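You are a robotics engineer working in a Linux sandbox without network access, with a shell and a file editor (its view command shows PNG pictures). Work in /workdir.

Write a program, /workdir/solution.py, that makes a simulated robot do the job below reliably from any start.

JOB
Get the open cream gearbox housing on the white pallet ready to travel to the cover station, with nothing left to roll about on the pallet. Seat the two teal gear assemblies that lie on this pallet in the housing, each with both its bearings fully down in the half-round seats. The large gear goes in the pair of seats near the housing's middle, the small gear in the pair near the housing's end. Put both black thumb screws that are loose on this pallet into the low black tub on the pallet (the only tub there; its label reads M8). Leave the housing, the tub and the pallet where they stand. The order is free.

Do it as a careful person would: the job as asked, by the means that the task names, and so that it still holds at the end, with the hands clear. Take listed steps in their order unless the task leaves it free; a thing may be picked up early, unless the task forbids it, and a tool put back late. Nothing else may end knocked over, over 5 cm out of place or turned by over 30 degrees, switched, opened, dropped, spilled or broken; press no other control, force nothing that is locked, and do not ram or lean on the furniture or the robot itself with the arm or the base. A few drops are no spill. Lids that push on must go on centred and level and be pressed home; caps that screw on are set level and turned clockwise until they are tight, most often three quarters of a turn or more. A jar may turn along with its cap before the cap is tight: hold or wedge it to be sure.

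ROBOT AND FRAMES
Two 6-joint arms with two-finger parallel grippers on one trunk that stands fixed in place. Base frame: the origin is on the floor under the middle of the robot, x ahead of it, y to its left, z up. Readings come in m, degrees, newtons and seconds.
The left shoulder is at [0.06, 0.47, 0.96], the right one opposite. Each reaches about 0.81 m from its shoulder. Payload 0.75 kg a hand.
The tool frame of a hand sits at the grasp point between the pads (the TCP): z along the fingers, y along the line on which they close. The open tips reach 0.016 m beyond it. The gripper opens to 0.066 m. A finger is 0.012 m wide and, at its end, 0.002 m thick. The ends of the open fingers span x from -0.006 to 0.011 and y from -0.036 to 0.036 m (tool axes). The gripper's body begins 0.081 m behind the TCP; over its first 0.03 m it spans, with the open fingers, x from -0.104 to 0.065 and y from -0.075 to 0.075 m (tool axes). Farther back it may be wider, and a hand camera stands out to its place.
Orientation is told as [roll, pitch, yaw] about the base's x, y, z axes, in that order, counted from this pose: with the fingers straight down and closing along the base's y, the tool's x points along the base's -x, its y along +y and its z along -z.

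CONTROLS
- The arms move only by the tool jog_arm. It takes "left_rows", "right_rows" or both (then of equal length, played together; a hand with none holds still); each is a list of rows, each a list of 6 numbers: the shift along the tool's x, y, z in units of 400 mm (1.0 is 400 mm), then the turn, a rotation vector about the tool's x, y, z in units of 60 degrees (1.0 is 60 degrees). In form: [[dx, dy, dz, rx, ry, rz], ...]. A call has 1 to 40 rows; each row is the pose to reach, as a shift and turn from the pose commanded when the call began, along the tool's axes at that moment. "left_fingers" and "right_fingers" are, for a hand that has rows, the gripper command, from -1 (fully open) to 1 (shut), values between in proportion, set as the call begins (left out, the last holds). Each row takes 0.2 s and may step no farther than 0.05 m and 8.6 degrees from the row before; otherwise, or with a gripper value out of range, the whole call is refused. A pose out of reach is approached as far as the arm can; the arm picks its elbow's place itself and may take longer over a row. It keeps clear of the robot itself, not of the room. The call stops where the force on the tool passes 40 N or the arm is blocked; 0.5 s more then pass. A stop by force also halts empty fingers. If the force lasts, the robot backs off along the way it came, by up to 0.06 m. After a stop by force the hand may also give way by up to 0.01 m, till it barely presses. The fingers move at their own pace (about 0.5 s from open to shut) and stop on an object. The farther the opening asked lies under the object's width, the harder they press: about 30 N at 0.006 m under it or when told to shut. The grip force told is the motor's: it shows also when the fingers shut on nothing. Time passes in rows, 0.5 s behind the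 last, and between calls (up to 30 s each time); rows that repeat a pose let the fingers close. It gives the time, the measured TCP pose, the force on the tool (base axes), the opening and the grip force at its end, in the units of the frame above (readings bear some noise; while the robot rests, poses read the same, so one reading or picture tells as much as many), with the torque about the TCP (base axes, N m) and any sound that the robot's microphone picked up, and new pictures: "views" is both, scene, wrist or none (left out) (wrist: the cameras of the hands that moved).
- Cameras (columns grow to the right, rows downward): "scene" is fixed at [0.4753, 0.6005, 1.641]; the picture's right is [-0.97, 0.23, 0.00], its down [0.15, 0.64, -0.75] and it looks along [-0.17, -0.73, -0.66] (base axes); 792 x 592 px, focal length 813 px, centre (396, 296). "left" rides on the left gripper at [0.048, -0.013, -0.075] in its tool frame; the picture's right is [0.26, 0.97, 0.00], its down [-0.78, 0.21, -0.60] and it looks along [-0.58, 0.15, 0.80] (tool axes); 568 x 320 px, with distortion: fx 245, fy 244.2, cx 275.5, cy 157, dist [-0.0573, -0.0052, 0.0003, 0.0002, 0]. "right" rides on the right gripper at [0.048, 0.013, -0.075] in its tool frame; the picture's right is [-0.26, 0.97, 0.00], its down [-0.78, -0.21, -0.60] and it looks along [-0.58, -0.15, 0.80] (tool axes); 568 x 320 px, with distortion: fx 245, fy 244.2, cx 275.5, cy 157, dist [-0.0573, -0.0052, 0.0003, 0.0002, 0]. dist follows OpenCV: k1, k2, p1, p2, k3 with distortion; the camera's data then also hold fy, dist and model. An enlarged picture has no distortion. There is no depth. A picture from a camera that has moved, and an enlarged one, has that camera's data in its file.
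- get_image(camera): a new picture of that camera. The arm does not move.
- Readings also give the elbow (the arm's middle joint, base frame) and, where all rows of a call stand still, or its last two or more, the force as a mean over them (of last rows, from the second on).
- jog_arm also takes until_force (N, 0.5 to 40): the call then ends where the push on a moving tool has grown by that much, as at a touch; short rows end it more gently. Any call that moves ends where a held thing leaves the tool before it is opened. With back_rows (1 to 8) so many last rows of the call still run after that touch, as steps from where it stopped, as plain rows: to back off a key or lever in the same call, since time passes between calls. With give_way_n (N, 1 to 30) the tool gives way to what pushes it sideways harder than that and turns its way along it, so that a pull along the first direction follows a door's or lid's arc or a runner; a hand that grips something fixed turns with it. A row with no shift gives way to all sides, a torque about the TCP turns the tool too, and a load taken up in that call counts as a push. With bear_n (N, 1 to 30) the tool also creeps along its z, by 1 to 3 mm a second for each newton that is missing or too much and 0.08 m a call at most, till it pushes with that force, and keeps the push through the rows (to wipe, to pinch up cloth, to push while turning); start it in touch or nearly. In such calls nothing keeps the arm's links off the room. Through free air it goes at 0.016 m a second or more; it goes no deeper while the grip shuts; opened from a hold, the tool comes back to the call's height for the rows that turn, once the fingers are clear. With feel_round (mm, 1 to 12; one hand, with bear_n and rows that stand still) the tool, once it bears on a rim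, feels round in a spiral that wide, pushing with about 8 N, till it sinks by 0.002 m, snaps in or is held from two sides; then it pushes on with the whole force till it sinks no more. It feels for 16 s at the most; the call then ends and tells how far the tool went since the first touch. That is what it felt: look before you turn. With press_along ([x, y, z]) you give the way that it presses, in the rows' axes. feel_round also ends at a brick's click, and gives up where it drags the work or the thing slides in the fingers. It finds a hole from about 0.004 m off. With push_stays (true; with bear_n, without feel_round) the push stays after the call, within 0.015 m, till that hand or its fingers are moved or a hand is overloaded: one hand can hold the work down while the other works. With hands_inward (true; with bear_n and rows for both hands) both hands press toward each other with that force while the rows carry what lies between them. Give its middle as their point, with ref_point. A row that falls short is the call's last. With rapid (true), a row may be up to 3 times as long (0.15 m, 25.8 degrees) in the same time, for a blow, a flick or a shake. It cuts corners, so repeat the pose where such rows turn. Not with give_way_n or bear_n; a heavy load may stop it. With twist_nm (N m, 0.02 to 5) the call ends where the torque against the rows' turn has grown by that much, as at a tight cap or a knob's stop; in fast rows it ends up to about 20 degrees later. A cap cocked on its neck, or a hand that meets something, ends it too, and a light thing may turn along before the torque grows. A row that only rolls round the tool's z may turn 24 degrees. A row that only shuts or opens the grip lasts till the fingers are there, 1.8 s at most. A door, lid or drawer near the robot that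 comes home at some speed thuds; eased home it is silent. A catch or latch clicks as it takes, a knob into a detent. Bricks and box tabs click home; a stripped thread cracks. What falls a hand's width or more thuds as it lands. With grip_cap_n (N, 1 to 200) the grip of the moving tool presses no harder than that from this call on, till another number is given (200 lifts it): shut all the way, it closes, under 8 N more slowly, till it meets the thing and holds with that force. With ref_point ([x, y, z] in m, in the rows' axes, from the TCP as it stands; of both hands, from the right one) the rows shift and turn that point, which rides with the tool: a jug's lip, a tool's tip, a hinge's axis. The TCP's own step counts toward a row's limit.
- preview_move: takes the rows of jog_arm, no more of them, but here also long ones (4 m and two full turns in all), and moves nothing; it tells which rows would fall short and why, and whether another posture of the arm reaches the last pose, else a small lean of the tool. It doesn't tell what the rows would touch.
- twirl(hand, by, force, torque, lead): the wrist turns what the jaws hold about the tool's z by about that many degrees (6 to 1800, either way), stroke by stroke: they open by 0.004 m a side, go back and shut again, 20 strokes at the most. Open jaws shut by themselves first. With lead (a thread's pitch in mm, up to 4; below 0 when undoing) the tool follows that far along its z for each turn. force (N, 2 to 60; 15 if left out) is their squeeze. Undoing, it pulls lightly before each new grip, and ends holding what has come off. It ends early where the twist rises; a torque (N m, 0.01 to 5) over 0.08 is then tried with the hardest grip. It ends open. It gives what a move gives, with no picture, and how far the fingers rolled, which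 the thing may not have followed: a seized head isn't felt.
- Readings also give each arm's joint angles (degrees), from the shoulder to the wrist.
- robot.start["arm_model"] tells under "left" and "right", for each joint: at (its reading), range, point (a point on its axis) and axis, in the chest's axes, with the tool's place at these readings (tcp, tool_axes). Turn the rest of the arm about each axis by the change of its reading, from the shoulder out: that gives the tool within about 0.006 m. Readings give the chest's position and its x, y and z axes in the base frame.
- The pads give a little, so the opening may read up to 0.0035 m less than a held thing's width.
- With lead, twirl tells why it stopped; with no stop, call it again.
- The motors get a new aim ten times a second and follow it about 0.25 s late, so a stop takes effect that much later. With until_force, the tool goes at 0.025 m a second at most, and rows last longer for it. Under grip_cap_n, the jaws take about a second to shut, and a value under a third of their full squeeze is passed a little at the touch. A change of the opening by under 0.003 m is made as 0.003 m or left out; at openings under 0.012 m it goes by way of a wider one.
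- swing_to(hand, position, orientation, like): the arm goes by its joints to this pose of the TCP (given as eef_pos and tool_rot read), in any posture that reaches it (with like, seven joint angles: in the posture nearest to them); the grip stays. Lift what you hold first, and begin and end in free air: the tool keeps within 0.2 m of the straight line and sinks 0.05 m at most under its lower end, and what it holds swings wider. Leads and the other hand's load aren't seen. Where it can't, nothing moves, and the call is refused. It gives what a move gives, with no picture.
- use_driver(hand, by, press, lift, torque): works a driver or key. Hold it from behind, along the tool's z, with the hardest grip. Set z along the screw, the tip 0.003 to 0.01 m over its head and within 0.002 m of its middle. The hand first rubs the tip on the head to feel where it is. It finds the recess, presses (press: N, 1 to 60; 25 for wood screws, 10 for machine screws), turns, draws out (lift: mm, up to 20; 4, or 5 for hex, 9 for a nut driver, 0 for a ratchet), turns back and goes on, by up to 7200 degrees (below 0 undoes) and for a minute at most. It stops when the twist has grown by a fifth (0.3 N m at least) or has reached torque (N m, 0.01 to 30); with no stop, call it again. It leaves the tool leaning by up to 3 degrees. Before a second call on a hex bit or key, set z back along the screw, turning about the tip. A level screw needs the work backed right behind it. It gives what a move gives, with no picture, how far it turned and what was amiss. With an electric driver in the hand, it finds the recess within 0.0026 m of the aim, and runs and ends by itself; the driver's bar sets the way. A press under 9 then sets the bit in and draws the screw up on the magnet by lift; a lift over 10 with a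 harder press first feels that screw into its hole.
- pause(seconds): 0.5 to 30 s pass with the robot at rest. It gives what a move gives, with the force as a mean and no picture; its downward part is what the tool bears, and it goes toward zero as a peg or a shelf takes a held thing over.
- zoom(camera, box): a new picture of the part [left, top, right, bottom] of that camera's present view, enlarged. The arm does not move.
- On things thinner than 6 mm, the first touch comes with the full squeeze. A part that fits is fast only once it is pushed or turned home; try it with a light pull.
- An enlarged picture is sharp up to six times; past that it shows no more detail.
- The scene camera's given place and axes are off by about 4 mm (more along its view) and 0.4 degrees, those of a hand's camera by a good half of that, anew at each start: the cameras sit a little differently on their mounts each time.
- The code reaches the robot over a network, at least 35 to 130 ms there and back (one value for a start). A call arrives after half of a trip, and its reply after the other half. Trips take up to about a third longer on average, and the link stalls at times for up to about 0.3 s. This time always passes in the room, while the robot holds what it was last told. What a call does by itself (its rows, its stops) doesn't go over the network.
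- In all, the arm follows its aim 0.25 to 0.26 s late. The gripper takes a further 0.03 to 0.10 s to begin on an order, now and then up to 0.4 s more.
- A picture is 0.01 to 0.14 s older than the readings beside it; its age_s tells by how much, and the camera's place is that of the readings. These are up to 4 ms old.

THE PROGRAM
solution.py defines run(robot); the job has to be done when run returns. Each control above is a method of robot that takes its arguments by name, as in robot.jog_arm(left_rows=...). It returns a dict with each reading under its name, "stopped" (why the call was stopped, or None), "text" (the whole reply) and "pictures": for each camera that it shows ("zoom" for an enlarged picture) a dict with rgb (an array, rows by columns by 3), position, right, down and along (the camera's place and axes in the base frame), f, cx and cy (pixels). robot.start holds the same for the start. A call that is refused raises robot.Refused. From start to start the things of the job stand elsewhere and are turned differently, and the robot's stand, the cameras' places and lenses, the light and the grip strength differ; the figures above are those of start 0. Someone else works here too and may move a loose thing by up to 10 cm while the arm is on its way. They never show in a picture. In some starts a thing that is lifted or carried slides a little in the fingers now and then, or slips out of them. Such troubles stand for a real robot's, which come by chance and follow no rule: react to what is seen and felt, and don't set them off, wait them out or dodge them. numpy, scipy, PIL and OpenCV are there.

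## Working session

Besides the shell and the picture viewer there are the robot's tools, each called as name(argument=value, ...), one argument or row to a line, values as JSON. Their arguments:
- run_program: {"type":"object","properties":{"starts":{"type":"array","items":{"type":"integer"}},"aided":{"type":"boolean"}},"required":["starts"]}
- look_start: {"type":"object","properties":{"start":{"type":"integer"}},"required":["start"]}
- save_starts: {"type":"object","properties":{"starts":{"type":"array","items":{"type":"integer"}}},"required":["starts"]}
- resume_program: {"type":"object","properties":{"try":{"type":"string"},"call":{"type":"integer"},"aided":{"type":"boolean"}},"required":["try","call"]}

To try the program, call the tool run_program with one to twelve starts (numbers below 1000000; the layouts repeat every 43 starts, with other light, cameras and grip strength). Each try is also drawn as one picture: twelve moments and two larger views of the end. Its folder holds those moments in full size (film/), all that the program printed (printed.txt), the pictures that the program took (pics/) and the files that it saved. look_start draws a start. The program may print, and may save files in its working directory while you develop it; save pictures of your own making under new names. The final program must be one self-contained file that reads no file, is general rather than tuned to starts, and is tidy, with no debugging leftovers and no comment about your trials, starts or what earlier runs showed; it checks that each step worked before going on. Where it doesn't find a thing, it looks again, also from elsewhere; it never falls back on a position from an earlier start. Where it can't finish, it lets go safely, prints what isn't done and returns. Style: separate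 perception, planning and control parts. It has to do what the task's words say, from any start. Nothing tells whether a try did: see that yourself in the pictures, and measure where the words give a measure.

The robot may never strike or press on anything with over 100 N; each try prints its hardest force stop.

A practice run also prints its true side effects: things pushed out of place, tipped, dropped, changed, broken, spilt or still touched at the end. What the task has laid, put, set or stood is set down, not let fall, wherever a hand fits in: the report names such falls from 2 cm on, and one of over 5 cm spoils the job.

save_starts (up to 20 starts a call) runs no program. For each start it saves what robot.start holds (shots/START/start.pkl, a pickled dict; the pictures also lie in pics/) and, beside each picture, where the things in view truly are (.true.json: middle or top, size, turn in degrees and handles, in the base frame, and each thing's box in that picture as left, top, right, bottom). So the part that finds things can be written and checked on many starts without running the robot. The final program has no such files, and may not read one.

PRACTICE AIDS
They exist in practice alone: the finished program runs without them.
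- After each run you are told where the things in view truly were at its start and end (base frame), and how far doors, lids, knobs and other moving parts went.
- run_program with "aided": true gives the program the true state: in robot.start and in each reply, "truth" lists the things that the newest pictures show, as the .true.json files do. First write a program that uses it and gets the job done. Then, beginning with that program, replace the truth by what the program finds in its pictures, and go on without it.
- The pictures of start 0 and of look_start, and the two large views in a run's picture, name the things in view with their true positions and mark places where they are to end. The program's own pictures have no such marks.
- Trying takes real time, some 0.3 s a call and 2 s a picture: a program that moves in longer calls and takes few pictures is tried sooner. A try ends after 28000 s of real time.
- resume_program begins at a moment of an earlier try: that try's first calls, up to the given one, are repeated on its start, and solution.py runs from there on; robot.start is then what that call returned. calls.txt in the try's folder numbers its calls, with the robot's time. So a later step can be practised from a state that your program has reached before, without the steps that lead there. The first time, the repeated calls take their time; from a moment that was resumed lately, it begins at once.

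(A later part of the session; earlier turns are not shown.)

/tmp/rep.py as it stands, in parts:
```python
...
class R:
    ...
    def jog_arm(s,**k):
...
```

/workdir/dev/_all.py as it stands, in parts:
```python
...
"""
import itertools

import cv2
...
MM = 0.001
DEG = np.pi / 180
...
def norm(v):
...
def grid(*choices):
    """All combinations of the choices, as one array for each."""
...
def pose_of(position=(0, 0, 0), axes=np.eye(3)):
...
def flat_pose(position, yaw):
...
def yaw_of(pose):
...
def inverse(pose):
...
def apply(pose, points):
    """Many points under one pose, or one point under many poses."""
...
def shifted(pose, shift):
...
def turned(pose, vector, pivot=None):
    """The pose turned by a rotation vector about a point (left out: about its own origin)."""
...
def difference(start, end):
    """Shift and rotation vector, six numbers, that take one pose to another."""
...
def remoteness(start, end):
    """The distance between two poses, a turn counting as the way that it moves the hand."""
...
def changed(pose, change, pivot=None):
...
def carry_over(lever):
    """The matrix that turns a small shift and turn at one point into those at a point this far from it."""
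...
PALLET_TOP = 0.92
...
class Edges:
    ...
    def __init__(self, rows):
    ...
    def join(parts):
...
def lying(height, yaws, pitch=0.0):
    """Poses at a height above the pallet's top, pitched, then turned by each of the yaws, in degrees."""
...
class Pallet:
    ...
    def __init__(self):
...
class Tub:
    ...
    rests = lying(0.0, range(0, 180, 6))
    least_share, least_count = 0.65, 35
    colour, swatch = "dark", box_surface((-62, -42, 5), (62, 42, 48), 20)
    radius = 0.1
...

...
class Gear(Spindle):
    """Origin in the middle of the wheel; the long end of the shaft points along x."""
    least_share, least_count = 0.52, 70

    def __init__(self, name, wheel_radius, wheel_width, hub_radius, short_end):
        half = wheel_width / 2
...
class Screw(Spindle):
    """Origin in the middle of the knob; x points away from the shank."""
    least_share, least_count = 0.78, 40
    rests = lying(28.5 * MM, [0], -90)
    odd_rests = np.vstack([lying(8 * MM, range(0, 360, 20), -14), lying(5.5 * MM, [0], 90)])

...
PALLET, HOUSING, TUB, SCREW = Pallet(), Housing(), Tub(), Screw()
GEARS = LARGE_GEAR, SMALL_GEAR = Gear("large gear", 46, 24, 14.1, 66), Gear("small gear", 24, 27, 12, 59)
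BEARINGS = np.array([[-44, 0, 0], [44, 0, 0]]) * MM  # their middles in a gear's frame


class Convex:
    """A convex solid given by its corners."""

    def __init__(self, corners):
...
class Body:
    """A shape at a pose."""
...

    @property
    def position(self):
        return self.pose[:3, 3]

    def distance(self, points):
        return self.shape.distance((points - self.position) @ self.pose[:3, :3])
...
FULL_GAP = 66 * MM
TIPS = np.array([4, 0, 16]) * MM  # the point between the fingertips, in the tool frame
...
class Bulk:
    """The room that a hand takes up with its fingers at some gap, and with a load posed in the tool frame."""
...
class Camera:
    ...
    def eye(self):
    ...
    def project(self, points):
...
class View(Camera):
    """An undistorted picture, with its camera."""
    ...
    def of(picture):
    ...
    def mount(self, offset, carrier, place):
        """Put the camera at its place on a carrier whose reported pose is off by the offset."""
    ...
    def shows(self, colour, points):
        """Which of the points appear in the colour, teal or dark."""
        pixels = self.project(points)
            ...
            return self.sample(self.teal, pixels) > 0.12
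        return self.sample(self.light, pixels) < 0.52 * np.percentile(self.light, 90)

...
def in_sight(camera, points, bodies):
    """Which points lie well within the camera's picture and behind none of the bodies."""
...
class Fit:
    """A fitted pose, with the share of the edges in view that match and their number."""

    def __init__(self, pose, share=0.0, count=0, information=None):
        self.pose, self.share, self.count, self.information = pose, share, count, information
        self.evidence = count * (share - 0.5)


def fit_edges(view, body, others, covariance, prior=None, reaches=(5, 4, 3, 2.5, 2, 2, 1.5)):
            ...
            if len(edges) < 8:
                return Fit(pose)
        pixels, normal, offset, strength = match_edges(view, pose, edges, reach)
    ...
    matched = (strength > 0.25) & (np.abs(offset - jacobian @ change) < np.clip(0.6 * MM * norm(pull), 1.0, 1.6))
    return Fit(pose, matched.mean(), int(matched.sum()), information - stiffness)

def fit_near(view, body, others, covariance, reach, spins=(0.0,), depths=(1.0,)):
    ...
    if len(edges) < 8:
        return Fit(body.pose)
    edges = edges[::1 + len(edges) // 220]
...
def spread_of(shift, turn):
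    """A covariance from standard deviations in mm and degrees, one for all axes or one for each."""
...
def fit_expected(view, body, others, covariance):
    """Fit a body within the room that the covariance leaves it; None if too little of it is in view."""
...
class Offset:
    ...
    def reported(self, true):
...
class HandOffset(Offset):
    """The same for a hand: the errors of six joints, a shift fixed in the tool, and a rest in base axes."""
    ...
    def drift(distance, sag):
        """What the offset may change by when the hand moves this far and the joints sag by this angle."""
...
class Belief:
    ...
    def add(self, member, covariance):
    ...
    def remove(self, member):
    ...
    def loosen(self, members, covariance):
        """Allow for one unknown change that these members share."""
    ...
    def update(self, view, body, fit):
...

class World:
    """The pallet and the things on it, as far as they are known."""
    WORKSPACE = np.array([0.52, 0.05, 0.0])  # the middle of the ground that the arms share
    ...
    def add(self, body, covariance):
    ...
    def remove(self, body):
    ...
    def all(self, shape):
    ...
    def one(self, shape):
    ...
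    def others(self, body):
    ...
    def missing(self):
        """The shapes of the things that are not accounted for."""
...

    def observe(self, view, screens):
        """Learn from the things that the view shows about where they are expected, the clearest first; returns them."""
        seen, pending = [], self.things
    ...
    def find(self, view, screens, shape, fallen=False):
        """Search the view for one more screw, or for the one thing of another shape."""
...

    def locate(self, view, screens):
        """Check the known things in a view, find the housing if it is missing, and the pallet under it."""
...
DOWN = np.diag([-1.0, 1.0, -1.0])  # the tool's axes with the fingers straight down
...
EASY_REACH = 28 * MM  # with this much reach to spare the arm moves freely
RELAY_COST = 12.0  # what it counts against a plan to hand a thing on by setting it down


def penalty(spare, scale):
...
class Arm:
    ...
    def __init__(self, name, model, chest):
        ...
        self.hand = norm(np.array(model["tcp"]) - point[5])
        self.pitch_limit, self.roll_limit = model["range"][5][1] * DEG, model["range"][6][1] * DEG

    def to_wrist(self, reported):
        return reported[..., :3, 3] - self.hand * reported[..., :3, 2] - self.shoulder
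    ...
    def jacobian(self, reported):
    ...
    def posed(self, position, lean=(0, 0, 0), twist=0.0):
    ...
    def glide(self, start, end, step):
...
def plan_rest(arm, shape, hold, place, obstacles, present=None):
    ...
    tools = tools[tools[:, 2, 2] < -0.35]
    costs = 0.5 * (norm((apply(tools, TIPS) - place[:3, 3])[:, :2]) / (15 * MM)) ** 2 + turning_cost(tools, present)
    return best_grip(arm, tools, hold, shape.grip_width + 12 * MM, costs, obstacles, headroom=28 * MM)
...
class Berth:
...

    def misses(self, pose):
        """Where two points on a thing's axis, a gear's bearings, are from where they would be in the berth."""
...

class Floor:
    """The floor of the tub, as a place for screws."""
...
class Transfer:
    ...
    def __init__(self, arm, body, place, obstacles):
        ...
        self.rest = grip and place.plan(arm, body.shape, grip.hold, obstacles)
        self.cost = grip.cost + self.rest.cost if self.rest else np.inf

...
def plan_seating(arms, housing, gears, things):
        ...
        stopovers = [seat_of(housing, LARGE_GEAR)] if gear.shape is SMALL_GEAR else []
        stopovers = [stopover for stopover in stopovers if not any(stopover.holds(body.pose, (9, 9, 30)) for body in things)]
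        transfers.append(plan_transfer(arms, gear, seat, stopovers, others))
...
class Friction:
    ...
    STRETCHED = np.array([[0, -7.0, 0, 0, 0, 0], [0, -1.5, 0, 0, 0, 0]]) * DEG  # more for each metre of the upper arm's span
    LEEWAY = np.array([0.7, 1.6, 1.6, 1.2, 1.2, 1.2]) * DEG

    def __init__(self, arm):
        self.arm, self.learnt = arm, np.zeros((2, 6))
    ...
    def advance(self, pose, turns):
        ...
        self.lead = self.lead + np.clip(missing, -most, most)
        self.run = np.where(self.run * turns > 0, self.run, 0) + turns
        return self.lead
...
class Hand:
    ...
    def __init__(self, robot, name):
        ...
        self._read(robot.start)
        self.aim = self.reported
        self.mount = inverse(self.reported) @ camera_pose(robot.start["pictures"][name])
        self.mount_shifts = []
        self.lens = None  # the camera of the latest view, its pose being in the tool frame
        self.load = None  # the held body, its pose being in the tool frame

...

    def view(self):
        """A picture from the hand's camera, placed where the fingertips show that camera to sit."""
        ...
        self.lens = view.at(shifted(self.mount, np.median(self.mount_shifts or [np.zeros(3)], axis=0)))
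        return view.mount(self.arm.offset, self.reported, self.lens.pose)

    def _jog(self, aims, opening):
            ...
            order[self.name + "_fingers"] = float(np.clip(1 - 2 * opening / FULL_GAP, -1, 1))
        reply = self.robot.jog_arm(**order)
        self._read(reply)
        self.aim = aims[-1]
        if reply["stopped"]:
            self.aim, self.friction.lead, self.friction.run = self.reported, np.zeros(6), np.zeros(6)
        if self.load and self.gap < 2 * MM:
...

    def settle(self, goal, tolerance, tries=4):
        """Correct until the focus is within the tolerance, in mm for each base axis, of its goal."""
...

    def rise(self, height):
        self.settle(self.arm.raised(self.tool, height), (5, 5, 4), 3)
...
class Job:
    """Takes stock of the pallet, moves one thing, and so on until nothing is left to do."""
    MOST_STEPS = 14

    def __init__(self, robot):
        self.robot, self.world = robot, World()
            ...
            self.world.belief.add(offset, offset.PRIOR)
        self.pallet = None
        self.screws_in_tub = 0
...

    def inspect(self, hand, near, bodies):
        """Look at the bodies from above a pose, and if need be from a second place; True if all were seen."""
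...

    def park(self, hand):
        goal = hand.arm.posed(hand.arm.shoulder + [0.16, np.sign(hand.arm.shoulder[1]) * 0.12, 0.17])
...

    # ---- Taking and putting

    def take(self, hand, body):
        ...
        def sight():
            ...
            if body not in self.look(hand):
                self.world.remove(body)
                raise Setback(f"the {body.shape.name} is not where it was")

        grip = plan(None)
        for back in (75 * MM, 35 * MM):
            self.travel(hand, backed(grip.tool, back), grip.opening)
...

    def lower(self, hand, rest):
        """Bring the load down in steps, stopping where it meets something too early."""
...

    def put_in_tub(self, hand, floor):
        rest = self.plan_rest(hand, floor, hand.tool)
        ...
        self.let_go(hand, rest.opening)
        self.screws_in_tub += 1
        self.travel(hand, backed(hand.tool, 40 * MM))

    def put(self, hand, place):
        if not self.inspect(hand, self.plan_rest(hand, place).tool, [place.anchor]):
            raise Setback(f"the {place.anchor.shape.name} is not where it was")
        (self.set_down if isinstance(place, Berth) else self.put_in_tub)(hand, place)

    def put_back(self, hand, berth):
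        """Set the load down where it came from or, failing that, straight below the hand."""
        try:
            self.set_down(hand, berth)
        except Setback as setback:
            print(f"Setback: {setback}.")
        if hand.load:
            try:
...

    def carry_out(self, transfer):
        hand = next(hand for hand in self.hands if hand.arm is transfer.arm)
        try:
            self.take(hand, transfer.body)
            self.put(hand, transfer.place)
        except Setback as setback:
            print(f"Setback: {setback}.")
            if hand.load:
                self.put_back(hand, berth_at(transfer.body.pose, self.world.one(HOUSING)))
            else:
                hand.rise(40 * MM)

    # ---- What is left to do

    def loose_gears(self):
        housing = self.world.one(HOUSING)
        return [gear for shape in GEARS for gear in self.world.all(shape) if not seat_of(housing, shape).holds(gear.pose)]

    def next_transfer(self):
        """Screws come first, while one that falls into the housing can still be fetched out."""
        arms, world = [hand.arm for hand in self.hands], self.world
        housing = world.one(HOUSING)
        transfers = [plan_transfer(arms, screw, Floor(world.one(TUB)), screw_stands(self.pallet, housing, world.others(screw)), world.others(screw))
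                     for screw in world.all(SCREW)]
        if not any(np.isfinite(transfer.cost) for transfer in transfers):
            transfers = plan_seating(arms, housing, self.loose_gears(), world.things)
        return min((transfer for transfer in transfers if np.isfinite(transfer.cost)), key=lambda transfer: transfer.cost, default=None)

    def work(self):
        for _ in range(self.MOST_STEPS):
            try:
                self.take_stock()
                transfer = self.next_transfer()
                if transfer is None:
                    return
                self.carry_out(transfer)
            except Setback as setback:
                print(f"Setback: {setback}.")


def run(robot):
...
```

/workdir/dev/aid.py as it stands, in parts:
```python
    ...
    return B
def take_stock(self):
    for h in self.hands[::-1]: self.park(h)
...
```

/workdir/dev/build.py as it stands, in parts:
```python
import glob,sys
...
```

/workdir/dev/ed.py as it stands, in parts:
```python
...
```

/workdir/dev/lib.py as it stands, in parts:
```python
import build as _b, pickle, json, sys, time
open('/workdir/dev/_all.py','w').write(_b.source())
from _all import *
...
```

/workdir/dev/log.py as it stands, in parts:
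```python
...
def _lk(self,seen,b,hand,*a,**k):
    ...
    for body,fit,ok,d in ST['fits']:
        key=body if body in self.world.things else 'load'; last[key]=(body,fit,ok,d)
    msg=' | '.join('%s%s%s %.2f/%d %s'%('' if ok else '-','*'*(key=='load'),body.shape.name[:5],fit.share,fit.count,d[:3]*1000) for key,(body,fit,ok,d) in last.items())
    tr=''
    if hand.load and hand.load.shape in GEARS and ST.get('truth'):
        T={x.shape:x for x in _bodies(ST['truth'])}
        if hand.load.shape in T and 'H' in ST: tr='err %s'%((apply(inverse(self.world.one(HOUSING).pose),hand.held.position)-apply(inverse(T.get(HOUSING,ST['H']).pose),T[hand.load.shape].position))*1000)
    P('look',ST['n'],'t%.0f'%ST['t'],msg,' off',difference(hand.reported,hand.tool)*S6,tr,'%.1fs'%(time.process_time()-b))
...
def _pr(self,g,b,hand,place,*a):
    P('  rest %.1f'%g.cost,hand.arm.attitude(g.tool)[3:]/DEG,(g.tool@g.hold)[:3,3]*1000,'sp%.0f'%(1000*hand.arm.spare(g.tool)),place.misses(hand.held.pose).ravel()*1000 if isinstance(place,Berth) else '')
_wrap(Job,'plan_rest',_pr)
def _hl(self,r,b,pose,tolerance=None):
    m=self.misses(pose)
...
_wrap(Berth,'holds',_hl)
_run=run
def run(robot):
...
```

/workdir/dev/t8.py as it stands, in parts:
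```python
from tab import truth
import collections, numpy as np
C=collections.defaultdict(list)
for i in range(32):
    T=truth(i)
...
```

```bash
cd /workdir && awk '/== put large/{c++} c==1' runs/013_start13/log.txt | head -34 | cut -c1-190;  awk '/== put small/{c++} c==1' runs/013_start13/log.txt | head -40 | cut -c1-190
```

```text
== put large gear left t204
  rest 0.3 [-36.2  -0.3   0.  142.7] [395.   23.1 998.2] sp88 [181.2 126.8  -3.  181.2 127.9  -2.4]
  mv 15 miss [-1.   1.1  3.8] 0.2deg |F|28 sp33 gap 23.8
look 29 t209 *large 0.56/139 [-0.2 -0.1 -0.9] | tub 0.78/68 [ 0.9 -1.3  0.9] | housi 0.92/166 [-0.4  0.4 -1.3] | -small 0.56/107 [-0.4 -0.1  0.2]  off [-0.6 -3.1  5.3 -1.2 -0.4  1.9] err [-1
== set_down large gear left t209
  rest 0.3 [-36.1  -0.1   0.  142.9] [394.9  23.2 998.1] sp88 [34.1  5.3 74.  34.1  5.1 73.8]
  mv  8 miss [-0.3  1.2 -4.5] 0.5deg |F|25 sp71 gap 23.8
look 30 t212 *large 0.57/140 [0.6 0.2 0.3] | housi 0.81/87 [ 0.2 -0.2 -0. ] | small 0.61/119 [-0.  -0.6  0.5]  off [-0.2 -2.4  4.9 -1.2 -0.4  1.9] err [0.3 0.7 0.2] 0.6s
  rest 0.3 [-36.1  -0.5   0.  142.8] [394.9  23.2 998.1] sp89 [ 0.5  2.3 34.8  0.5  2.1 35.5]
  mv  1 miss [-1.3  0.8 -2.8] 0.6deg |F|26 sp76 gap 23.8
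  mv  1 miss [ 0.1  1.  -1.7] 0.3deg |F|25 sp78 gap 23.8
  settled [ 0.1  0.8 -3. ] (0.8, 2, 3)
  mv  1 miss [ 0.1  0.5 -3.1] 0.5deg |F| 5 sp82 gap 23.8
  mv  1 miss [-0.5 -0.2 -1.3] 0.1deg |F| 3 sp83 gap 23.8
  settled [-0.5 -0.3 -2.9] (1.2, 2, 3)
  mv  1 miss [ 0.2  0.6 -1.8] 0.4deg |F| 5 sp85 gap 23.8
  settled [ 0.2  0.6 -1.8] (2, 2, 3)
  mv  1 miss [-0.7 -0.9  0.1] 0.2deg |F| 8 sp89 gap 23.8
  settled [-0.7 -0.9  0.1] (2, 2, 3)
  mv  1 miss [-0.2 -2.   2.1] 0.7deg |F|12 sp90 gap 23.8
look 31 t219 -*large 0.53/127 [ 0.3 -0.5 -2.8] | housi 0.78/71 [ 0.4 -1.5  0.2] | -small 0.57/60 [ 0.4 -0.9  1. ]  off [-0.1 -1.2  4.5 -1.2 -0.4  1.9] err [ 0.4 -1.1 -0.4] 0.6s
  mv  2 miss [2.9 0.1 5.4] 0.7deg |F| 7 sp81 gap 35.7
  mv  1 miss [-0.3 -1.2  2.1] 0.8deg |F|19 sp84 gap 35.7
  mv  6 miss [0.5 1.5 5.7] 0.7deg |F| 9 sp84 gap 35.7
look 32 t226 tub 0.81/29 [-0.3 -0.5 -0.1] | housi 0.92/257 [-0.2 -0.7 -0. ] | -small 0.52/103 [-0.1 -0.3  0. ] | -large 0.52/156 [-0.2 -0.1 -2.7]  off [-0.1 -0.4  4.7 -1.1 -0.4  1.9]  0.9s
  mv  8 miss [-0.6  0.2  2.8] 0.8deg |F|27 sp34 gap 65.8
look 33 t230 tub 0.77/54 [ 0.8 -0.3  0.5] | housi 0.89/303 [ 0.   0.1 -0. ] | -small 0.48/148 [-0.3 -0.1 -0.1] | -large 0.53/188 [-0.5  0.2  2.1]  off [-0.9 -1.3  5.5 -1.4 -0.2  1.8]  0.9s
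  mv 10 miss [-1.1  2.7  8.6] 0.9deg |F| 7 sp33 gap 65.8
look 34 t234 tub 0.78/80 [-0.  -0.4 -0.2] | housi 0.92/401 [-0.7  0.3 -0.2] | -small 0.54/171 [-0.  -0.2 -0. ] | large 0.55/206 [-0.7  0.3 -0.6]  off [-0.4 -1.1  5.4 -1.4 -0.2  1.9]  0.9s
  mv 31 miss [ 0.1  4.5 -4.6] 0.9deg |F| 8 sp188 gap 65.8
truth-belief small gear [-0.8 -0.8  1.7]
truth-belief large gear [-1.  -1.8  0.9]
truth-belief tub [-0.9 -0.9  0.1]
  bearings [-0.9 -0.3 -1.2 -0.9 -0.5 -0.8] True
== put small gear left t152
  rest 1.0 [-33.4   0.8   0.  145.8] [394.9 -42.9 998.2] sp45 [ 30.3 222.4 -30.1  30.3 222.3 -29.3]
  mv 18 miss [ 0.8 -0.3 -4.1] 0.8deg |F| 4 sp33 gap 27.0
look 19 t158 *small 0.59/144 [ 0.  -0.   0.3] | tub 0.79/31 [ 0.1  0.6 -0.7] | housi 0.93/212 [ 3.3  1.9 -2.8]  off [-1.6 -1.4  4.9 -1.7 -0.2  2.1] err [ 0.  -0.7  0.5] 0.3s
== set_down small gear left t158
  rest 1.0 [-33.4  -0.5   0.  146.3] [394.9 -43.  998.2] sp45 [26.  62.1 69.4 26.  61.4 67.6]
  mv  6 miss [-1.6  0.   0.4] 0.3deg |F|29 sp30 gap 27.0
look 20 t160 *small 0.63/152 [-0.1 -0.  -0.3] | housi 0.87/78 [ 0.3  0.3 -0.2]  off [-2.2 -1.8  5.6 -1.8 -0.   2. ] err [ 0.2 -0.3 -0.9] 0.2s
  rest 1.0 [-33.4  -1.2   0.  146.2] [395.  -43.  998.2] sp47 [-1.8  0.1 40.4 -1.8  0.2 39.8]
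  mv  2 miss [-0.8 -0.1 -4.9] 0.6deg |F|30 sp35 gap 27.0
  mv  1 miss [-1.9 -0.1  0.8] 0.1deg |F|12 sp36 gap 27.0
  mv  1 miss [3.1 0.4 4.9] 0.8deg |F|11 sp34 gap 27.0
  mv  1 miss [-3.1  2.1 -5.4] 0.8deg |F|11 sp37 gap 27.0
  mv  1 miss [-0.5  0.5  1.9] 0.2deg |F|24 sp35 gap 27.0
  settled [-0.5  0.5  1.9] (0.8, 2, 3)
  mv  2 miss [-0.  -3.1  5.4] 0.8deg |F|26 sp37 gap 27.0
  mv  1 miss [ 1.3  0.1 -0.1] 0.4deg |F|30 sp40 gap 27.0
  settled [ 1.3  0.1 -0.1] (1.2, 2, 3)
  mv  2 miss [-0.1 -2.2  4.5] 0.8deg |F|29 sp42 gap 27.0
  mv  1 miss [-1.5 -0.  -0.1] 0.2deg |F|17 sp43 gap 27.0
  settled [-1.5 -0.  -0.1] (2, 2, 3)
  mv  2 miss [ 1.  -0.5  0.2] 0.4deg |F|18 sp47 gap 27.0
  settled [ 1.  -0.5  0.2] (2, 2, 3)
  mv  1 miss [-0.6  1.   1.2] 0.8deg |F| 7 sp48 gap 27.0
look 21 t170 -*small 0.52/124 [-0.2  0.1 -0.6] | housi 0.79/81 [-0.2  1.6 -0.4]  off [-1.8 -3.   5.6 -1.5 -0.2  1.9] err [ 0.7  0.5 -0.8] 0.3s
  mv  2 miss [-0.3 -0.5  2.2] 0.3deg |F|26 sp41 gap 39.0
  mv  6 miss [-1.8 -0.1  9.9] 0.8deg |F|10 sp39 gap 39.0
look 22 t176 housi 0.93/297 [-1.3  0.4 -0.5] | small 0.60/186 [-0.1 -0.4 -0.8]  off [-1.2 -2.9  6.1 -1.6 -0.3  1.7]  0.4s
  mv  5 miss [-2.2  0.1  9.4] 0.9deg |F| 9 sp33 gap 66.0
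look 23 t179 housi 0.93/343 [0.  0.3 0. ] | small 0.61/175 [ 0.   0.1 -0.3]  off [-1.5 -2.9  6.2 -1.8 -0.3  1.6]  0.2s
  mv 32 miss [ 1.5  4.  -2.9] 0.7deg |F|12 sp184 gap 66.0
truth-belief small gear [-0.6  0.3  1.5]
truth-belief large gear [-1.6 -1.6 -0.6]
truth-belief tub [-0.1 -0.4  0.2]
  bearings [-0.5 -0.5 -1.2 -0.5 -0.4 -2.2] True
== take large gear left t187
  mv 28 miss [-1.5 -4.4  3.1] 1.2deg |F|10 sp43 gap 52.0
look 24 t195 large 0.75/287 [-1.4 -4.2  3.5] | housi 0.92/146 [-1.   1.8  0.8]  off [ 2.5 -0.8  1.5  0.3  0.   2.3]  0.2s
  mv  7 miss [ 0.3 -1.6  0.4] 0.3deg |F|24 sp42 gap 52.0
look 25 t198 large 0.67/223 [ 0.5 -0.4  0.3] | housi 0.93/69 [0.2 0.  0.4]  off [ 2.3 -1.   1.4  0.3 -0.1  2.2]  0.3s
```

```bash
cd /workdir && cat > /tmp/e.py <<'EOF'
import sys; sys.path.insert(0,'/workdir/dev')
from ed import *
sub(A,'import itertools\n','import collections\nimport itertools\n')
# ---- shapes
sub(B,'colour, swatch = "dark", box','colour, swatch = "black", box')
sub(B,'least_share, least_count = 0.65, 35','least_share, least_count = 0.68, 45')
sub(B,'least_share, least_count = 0.78, 40','least_share, least_count = 0.7, 40')
sub(B,'''    least_share, least_count = 0.52, 70
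''','''    least_share, least_count = 0.52, 70
    span = 44 * MM  # from the middle to the middle of a bearing
''')
sub(B,'''    rests = lying(28.5 * MM, [0], -90)
''','''    span = 14 * MM
    rests = lying(28.5 * MM, [0], -90)
''')
between(B,'BEARINGS = ','\n\nclass Convex','')
# ---- perception
sub(C,'''        """Which of the points appear in the colour, teal or dark."""''','''        """Which of the points appear in the colour: teal, dark or black."""''')
sub(C,'< 0.52 * np.percentile','< {"dark": 0.52, "black": 0.4}[colour] * np.percentile')
sub(C,'''    def __init__(self, pose, share=0.0, count=0, information=None):
        self.pose, self.share, self.count, self.information = pose, share, count, information
        self.evidence = count * (share - 0.5)
''','''    def __init__(self, shape, pose, share=0.0, count=0, information=None):
        self.pose, self.share, self.count, self.information = pose, share, count, information
        self.evidence = count * (share - (0.42 if shape in GEARS else 0.5))  # glints hide many of a gear's edges
''')
sub(C,'return Fit(pose)','return Fit(body.shape, pose)')
sub(C,'return Fit(pose, matched','return Fit(body.shape, pose, matched')
sub(C,'return Fit(body.pose)','return Fit(body.shape, body.pose)')
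sub(C,'''class World:
''','''def fit_held(view, held, tool, screens):
    """The pose of a held thing, which may have slid in the fingers or swung round between them; None if it does not show."""
    swings = np.array([0, 25, -25, 50, -50, 75, -75]) * DEG
    swung = [Body(held.shape, turned(held.pose, swing * tool[:3, 1], apply(tool, TIPS - 4 * MM * Z))) for swing in swings]
    for guesses, spread in (([held], spread_of(3, 4)), (swung, spread_of(5, 10))):
        fits = [(fit_expected(view, guess, screens, spread), guess) for guess in guesses]
        fits = [fit for fit, guess in fits if convincing(fit, guess, spread)]
        if fits:
            return max(fits, key=lambda fit: fit.evidence).pose
    return None


class World:
''')
sub(C,'''    def observe(self, view, screens):
''','''    def stir(self):
        """Allow for a push having rolled the pallet along its track, and shifted the things on it."""
        self.belief.loosen(self.things, spread_of((0.5, 4, 0), 0))
        for body in self.things:
            self.belief.loosen([body], spread_of((1, 1, 0), (0, 0, 0.5)))

    def observe(self, view, screens):
''')
between(C,'    def locate(self',None,'''    def find_pallet(self, view, screens):
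        """Search the view for the pallet that the housing stands on."""
        poses = shifted(PALLET.rests, self.one(HOUSING).position * (1, 1, 0))
        _, fit = search(view, PALLET, poses, 0.17, screens + self.things, spread_of((10, 10, 5), (0.5, 0.5, 2)))[0]
        if fit.share > 0.6 and fit.count > 80:
            self.pallet = Body(PALLET, flat_pose(fit.pose[:3, 3] * (1, 1, 0) + PALLET_TOP * Z, yaw_of(fit.pose)))

    def locate(self, view, screens):
        """Search the view for the housing and for the pallet, as far as they are missing."""
        if HOUSING in self.missing():
            self.find(view, screens, HOUSING)
        if self.pallet is None and self.one(HOUSING):
            self.find_pallet(view, screens)

    def survey(self, view, screens, fallen):
        """Search the view for everything that is missing; if told so, also for what may have fallen."""
        self.locate(view, screens)
        for shape in self.missing() if self.pallet else ():
            if shape is not HOUSING and not self.find(view, screens, shape) and fallen and shape is not TUB:
                self.find(view, screens, shape, fallen)
''')
# ---- planning
sub(D,'''        self.pitch_limit, self.roll_limit = model["range"][5][1] * DEG, model["range"][6][1] * DEG
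''','''        self.pitch_limit, self.roll_limit = model["range"][5][1] * DEG, model["range"][6][1] * DEG
        self.setbacks = collections.Counter()  # how often this arm has failed with each shape
''')
sub(D,'''RELAY_COST = 12.0  # what it counts against a plan to hand a thing on by setting it down
''','''RELAY_COST = 12.0  # what it counts against a plan to hand a thing on by setting it down
SETBACK_COST = 4.0  # and to try again what has failed before
''')
sub(D,'self.cost = grip.cost + self.rest.cost if self.rest else np.inf','self.cost = grip.cost + self.rest.cost + SETBACK_COST * arm.setbacks[body.shape] ** 2 if self.rest else np.inf')
between(D,'    def misses(self, pose):','class Floor','''    def misses(self, body):
        """Where two points on a thing's axis, a gear's bearings, are from where they would be in the berth."""
        ends = np.outer((-1, 1), body.shape.span * X)
        points = apply(inverse(self.pose) @ body.pose, ends)
        return (points - ends * np.sign(points[1, 0] - points[0, 0])) @ self.pose[:3, :3].T

    def holds(self, body, aside=5 * MM, above=4 * MM):
        misses = self.misses(body)
        return bool(np.all(norm(misses[:, :2]) < aside) and np.all(np.abs(misses[:, 2]) < above))


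''')
sub(D,'stopover.holds(body.pose, (9, 9, 30)) for body in things)','stopover.holds(body, 30 * MM, 40 * MM) for body in things if body.shape in GEARS)')
sub(D,'costs = 0.5 * (norm((apply(tools, TIPS)','costs = 0.8 * (norm((apply(tools, TIPS)')
# ---- control
sub(E,'''    LEEWAY = np.array([0.7, 1.6, 1.6, 1.2, 1.2, 1.2]) * DEG
''','''    LEEWAY = np.array([0.7, 1.6, 1.6, 1.2, 1.2, 1.2]) * DEG
    EASING = np.array([0, 0.25, 0.25, 0, 0, 0]) * DEG  # a heavy joint at rest is eased off the brink of slipping by this much
''')
sub(E,'''        self.run = np.where(self.run * turns > 0''','''        self.lead += np.clip((back + forth) / 2 - self.lead, -self.EASING, self.EASING) * (np.abs(turns) < 0.015 * DEG)
        self.run = np.where(self.run * turns > 0''')
sub(E,'''        self.aim = self.reported
        self.mount =''','''        upright = pose_of(self.reported[:3, 3], DOWN)
        self.aim = upright if norm(difference(upright, self.reported)) < 1.5 * DEG else self.reported
        self.mount =''')
sub(E,'''        reply = self.robot.jog_arm(**order)
''','''        try:
            reply = self.robot.jog_arm(**order)
        except self.robot.Refused as refusal:
            raise Setback(f"a move was refused ({refusal})") from refusal
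''')
between(E,'    def settle(self','    def rise(','''    def _light_move(self, change, tolerance):
        """The move of the light joints that comes nearest to a shift and turn of the focus, and its miss in tolerances."""
        light = self.arm.jacobian(self.reported)[:, self.LIGHT_JOINTS]
        effect = carry_over(self.tool[:3, :3] @ self.focus) @ light / tolerance[:, None]
        turns = np.linalg.lstsq(effect, change / tolerance, rcond=None)[0]
        return light @ turns, np.abs(change / tolerance - effect @ turns).max()

    def settle(self, goal, tolerance, tries=4):
        """Correct until the focus is within the tolerance, in mm for each base axis, of its goal."""
        tolerance = np.append(np.array(tolerance) * MM, [1.2 * DEG] * 3)
        for _ in range(tries):
            error = np.append(self.miss(goal), difference(self.tool, goal)[3:])
            if np.all(np.abs(error) < tolerance):
                return
            move, miss = self._light_move(error, tolerance)
            self.go([changed(self.tool, move) if miss < 0.7 else goal])

    def wriggle(self, goal, sway):
        """Go slowly to the goal, swaying along the line between the fingers, so that a load that lands on an edge slides off it."""
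        move, _ = self._light_move(np.append(sway * self.tool[:3, 1], np.zeros(3)), np.repeat([MM, DEG], 3))
        path = zip(self.arm.glide(self.tool, goal, MM), itertools.cycle((0.6, 1, 0, -0.6, -1, 0)))
        self._follow([changed(pose, phase * move) for pose, phase in path] + [goal], None)

''')
# ---- job
between(F,'        self.pallet = None','    def inspect(','''        self.upset = False  # whether a setback may have left something fallen over

    # ---- Looking

    def look(self, hand, sag=0.0):
        """Look through the hand's camera; returns the things seen, with the hand's load if it shows."""
        view, seen = hand.view(), []
        self.world.belief.loosen([hand.arm.offset], HandOffset.drift(remoteness(self.last_look[hand], hand.reported), sag))
        self.last_look[hand] = hand.reported
        pose = fit_held(view, hand.held, hand.tool, Bulk(hand.gap).screens(hand.tool)) if hand.load else None
        if pose is not None:
            hand.load.pose = inverse(hand.tool) @ pose
            seen.append(hand.load)
        return seen + self.world.observe(view, hand.screens)

    def scene_view(self):
        """A picture from the scene camera, enlarged on the pallet once its place is known."""
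        view = View.of(self.robot.get_image(camera="scene")["pictures"]["scene"])
        if self.world.pallet:
            corners = np.stack(grid((-0.2, 0.2), (-0.185, 0.185), (0.0, 0.07)), axis=1)
            pixels = np.clip(view.project(apply(self.world.pallet.pose, corners)), 0, view.size)
            box = [int(edge) for edge in (*pixels.min(axis=0), *pixels.max(axis=0))]
            view = View.of(self.robot.zoom(camera="scene", box=box)["pictures"]["zoom"])
        return view.mount(self.scene_offset, view.pose, np.eye(4))

    def take_stock(self):
        """Find everything anew with the scene camera, and what that does not show with the hands' cameras."""
        world = self.world
        self.park()
        if world.pallet is None:
            world.locate(self.scene_view(), [])
        world.stir()
        world.doubted = {body for body in world.things if body.shape is not SCREW}
        view = self.scene_view()
        if world.one(HOUSING) in world.observe(view, []):
            world.find_pallet(view, [])
        world.survey(view, [], self.upset)
        if world.screws_in_tub and not world.find(view, [], SCREW):
            world.find(view, [], SCREW, fallen=True)
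        if world.missing():
            self.look_around(view)

    def look_around(self, scene):
        """Look from the places that show most of what has not been seen yet, until nothing is missing."""
        world = self.world
        ground = world.pallet or world.one(HOUSING) or Body(PALLET, pose_of(world.WORKSPACE))
        middle = ground.position * (1, 1, 0) + PALLET_TOP * Z
        spots = middle + PALLET.spots(25 * MM, 8 * MM) + 20 * MM * Z
        weights = np.where(in_sight(scene, spots, world.things), 0.25, 1.0)
        for hand in self.hands:
            self.look(hand)
        for attempt in range(self.MOST_VANTAGES):
            (tool, _), hand = max(((plan_vantage(hand.arm, hand.lens, middle, spots, weights, world.things), hand) for hand in self.hands),
                                  key=lambda option: option[0][1])
            self.park(but=hand)
            self.travel(hand, tool, FULL_GAP)
            self.look(hand)
            world.survey(hand.last_view, hand.screens, self.upset or attempt > 2)
            if not world.missing():
                return
            weights *= np.where(in_sight(hand.last_view, spots, hand.screens + world.things), 0.25, 1.0)

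''')
sub(F,'    MOST_STEPS = 14\n','    MOST_STEPS = 14\n    MOST_VANTAGES = 6\n')
between(F,'    def park(self, hand):','    # ---- Taking','''    def park(self, but=None):
        """Draw the hands back, out of each other's way and out of the scene camera's."""
        for hand in self.hands:
            goal = hand.arm.posed(hand.arm.shoulder + [0.16, np.sign(hand.arm.shoulder[1]) * 0.12, 0.17])
            if hand is not but and norm(hand.miss(goal)) > 30 * MM:
                self.travel(hand, goal)

''')
sub(F,'''                self.world.remove(body)
                raise Setback(f"the {body.shape.name} is not where it was")
''','''                self.world.remove(body)
                self.world.mirages += [body.position] * (body.shape is SCREW)
                self.world.survey(hand.last_view, hand.screens, fallen=True)
                raise Setback(f"the {body.shape.name} is not where it was")
''')
between(F,'    def lower(self','    def put_in_tub','''    def arrived(self, hand, berth, above):
        """Whether the load is seen to be in the berth, or no higher than this above it."""
        self.world.stir()
        seen = self.look(hand)
        return (hand.load in seen or hand.load.shape is SCREW) and berth.holds(hand.held, 7 * MM, above)

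    def lower(self, hand, berth, rest):
        """Bring the load down into the berth, checking half way that it has not caught; True if it got there."""
        hand.settle(shifted(rest, 30 * MM * Z), (0.8, 2, 3), 5)
        hand.wriggle(shifted(rest, 10 * MM * Z), 2.5 * MM)
        if not self.arrived(hand, berth, 18 * MM):
            return False
        hand.settle(shifted(rest, berth.pose[:3, 3] - apply(rest, hand.focus)), (2, 2, 2.5), 3)
        return self.arrived(hand, berth, 5 * MM)

    def set_down(self, hand, berth):
        shape, rest = hand.load.shape, self.plan_rest(hand, berth)
        for _ in range(4):
            self.travel(hand, hand.arm.raised(rest.tool, 40 * MM))
            self.look(hand)
            rest = self.plan_rest(hand, berth, hand.tool)
            if self.lower(hand, berth, rest.tool):
                break
            hand.rise(40 * MM + berth.pose[2, 3] - hand.held.position[2])
            self.look(hand)
            rest = self.plan_rest(hand, berth, hand.tool)
            self.inspect(hand, rest.tool, [berth.anchor])
        else:
            raise Setback(f"the {shape.name} would not go down")
        body = hand.held
        self.world.add(body, spread_of(4, 4))
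        self.let_go(hand, rest.opening)
        self.travel(hand, backed(hand.tool, 30 * MM))
        hand.set_fingers(FULL_GAP)
        self.look(hand, SAG * (shape in GEARS))
        self.inspect(hand, rest.tool, [body, berth.anchor])

''')
sub(F,'self.screws_in_tub += 1','self.world.screws_in_tub += 1')
between(F,'    def put(self','    def put_back','''    def put(self, hand, place):
        for _ in range(2):
            if self.inspect(hand, self.plan_rest(hand, place).tool, [place.anchor]):
                (self.set_down if isinstance(place, Berth) else self.put_in_tub)(hand, place)
                return
            self.world.doubted.add(place.anchor)
            self.world.survey(self.scene_view(), [], fallen=False)
            self.world.survey(hand.last_view, hand.screens, fallen=False)
        raise Setback(f"the {place.anchor.shape.name} is not where it was")

''')
between(F,'    def carry_out',None,'''    def carry_out(self, transfer):
        hand = next(hand for hand in self.hands if hand.arm is transfer.arm)
        self.park(but=hand)
        try:
            self.take(hand, transfer.body)
            self.put(hand, transfer.place)
        except Setback as setback:
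            self.note(setback)
            hand.arm.setbacks[transfer.body.shape] += 1
            if hand.load:
                self.put_back(hand, berth_at(transfer.body.pose, self.world.one(HOUSING)))
            else:
                hand.rise(40 * MM)

    def note(self, setback):
        print(f"Setback: {setback}.")
        self.upset = True

    # ---- What is left to do

    def loose_gears(self):
        housing = self.world.one(HOUSING)
        return [gear for shape in GEARS for gear in self.world.all(shape) if not seat_of(housing, shape).holds(gear)]

    def next_transfer(self):
        """Screws come first, while one that falls into the housing can still be fetched out."""
        arms, world = [hand.arm for hand in self.hands], self.world
        housing, tub = world.one(HOUSING), world.one(TUB)
        if not (housing and world.pallet):
            return None
        transfers = [plan_transfer(arms, screw, Floor(tub), screw_stands(world.pallet, housing, world.others(screw)), world.others(screw))
                     for screw in world.all(SCREW) if tub]
        if not any(transfer.cost < 80 for transfer in transfers):
            transfers += plan_seating(arms, housing, self.loose_gears(), world.things)
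        return min((transfer for transfer in transfers if np.isfinite(transfer.cost)), key=lambda transfer: transfer.cost, default=None)

    def undone(self):
        world = self.world
        return ([f"a {shape.name} was not found" for shape in world.missing()]
                + [f"the {gear.shape.name} is not in its seats" for gear in (self.loose_gears() if world.one(HOUSING) else [])]
                + ["a thumb screw is not in the tub" for _ in world.all(SCREW)])

    def work(self):
        for steps_left in range(self.MOST_STEPS, -1, -1):
            try:
                self.take_stock()
                transfer = self.next_transfer() if steps_left else None
                if transfer is None:
                    self.park()
                    break
                self.carry_out(transfer)
            except Setback as setback:
                self.note(setback)
        print("Not done: " + "; ".join(self.undone()) + "." if self.undone() else "Both gears are seated, and both screws are in the tub.")


def run(robot):
    Job(robot).work()
''')
sub(F,'''        except Setback as setback:
            print(f"Setback: {setback}.")
        if hand.load:''','''        except Setback as setback:
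            self.note(setback)
        if hand.load:''')
sub(E,'''        self.lens = None  # the camera of the latest view, its pose being in the tool frame
''','''        self.last_view = None
        self.lens = None  # the camera of that view, its pose being in the tool frame
''')
sub(E,'''        return view.mount(self.arm.offset, self.reported, self.lens.pose)
''','''        self.last_view = view.mount(self.arm.offset, self.reported, self.lens.pose)
        return view
''')
sub(E,'''    def view(self):''','''    @property
    def screens(self):
        return self.bulk.screens(self.tool)

    def view(self):''')
# ---- dev log
L='/workdir/dev/log.py'
sub(L,'place.misses(hand.held.pose)','place.misses(hand.held)')
between(L,'def _hl(','_run=run','''def _hl(self,r,b,body,aside=.005,above=.004):
    m=self.misses(body)
    if abs(m).max()<.04 and aside<.02: P('  bearings',body.shape.name[:5],m.ravel()*1000,r)
_wrap(Berth,'holds',_hl)
def _fd(self,r,b,view,screens,shape,fallen=False):
    R=ST.pop('found',[]); P('find',shape.name,'fallen'*fallen,r,' '.join('%.2f/%d'%(f.share,f.count) for _,f in R[:3]),self.things[-1].position*1000 if r else '','%.1fs'%(time.process_time()-b))
_wrap(World,'find',_fd,lambda *a,**k:time.process_time())
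_search=search
def search(*a):
    ST['found']=_search(*a); return ST['found']
def _sv(self,r,b): ST['scene']=r; ST['fits']=[]
_wrap(Job,'scene_view',_sv)
def _scene_log(self):
    v=ST.pop('scene',None)
    if v is None: return
    last={body:(fit,ok,d) for body,fit,ok,d in ST['fits']}
    P('scene',ST['n'],'t%.0f'%ST['t'],' | '.join('%s%s %.2f/%d %s'%('' if ok else '-',body.shape.name[:5],fit.share,fit.count,d[:3]*1000) for body,(fit,ok,d) in last.items()),'missing',[s.name for s in self.world.missing()])
    annotate(v,self.world.things+[self.world.pallet]*0,[],'scene',1)
_wrap(Job,'look_around',None,lambda self,*a:(_scene_log(self),ST.update(step='around')))
_wrap(Job,'take_stock',lambda self,r,b:_scene_log(self))
''')
sub(L,'''        if hand.load.shape in T and 'H' in ST:''','''        if HOUSING in T: ST['H']=T[HOUSING]
        if hand.load.shape in T and 'H' in ST:''')
sub(L,'''        key=body if body in self.world.things else 'load'; last[key]=(body,fit,ok,d)''','''        key=body if body in self.world.things else 'load'
        if key!='load' or key not in last or (ok,fit.evidence)>(last[key][2],last[key][1].evidence): last[key]=(body,fit,ok,d)
        ST['swung']=sum(b not in self.world.things for b,*_ in ST['fits'])>1''')
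sub(L,"'*'*(key=='load')","'*'*(key=='load')*(1+ST['swung'])")
s=open('/workdir/dev/aid.py').read(); s=s[:s.index('def take_stock')]; open('/workdir/dev/aid.py','w').write(s)
EOF
python /tmp/e.py && python dev/build.py dev/log.py dev/aid.py && python -c "import solution" && grep -n "BEARINGS\|self.pallet\b" src/[def]*.py
```

```text
(no output)
```

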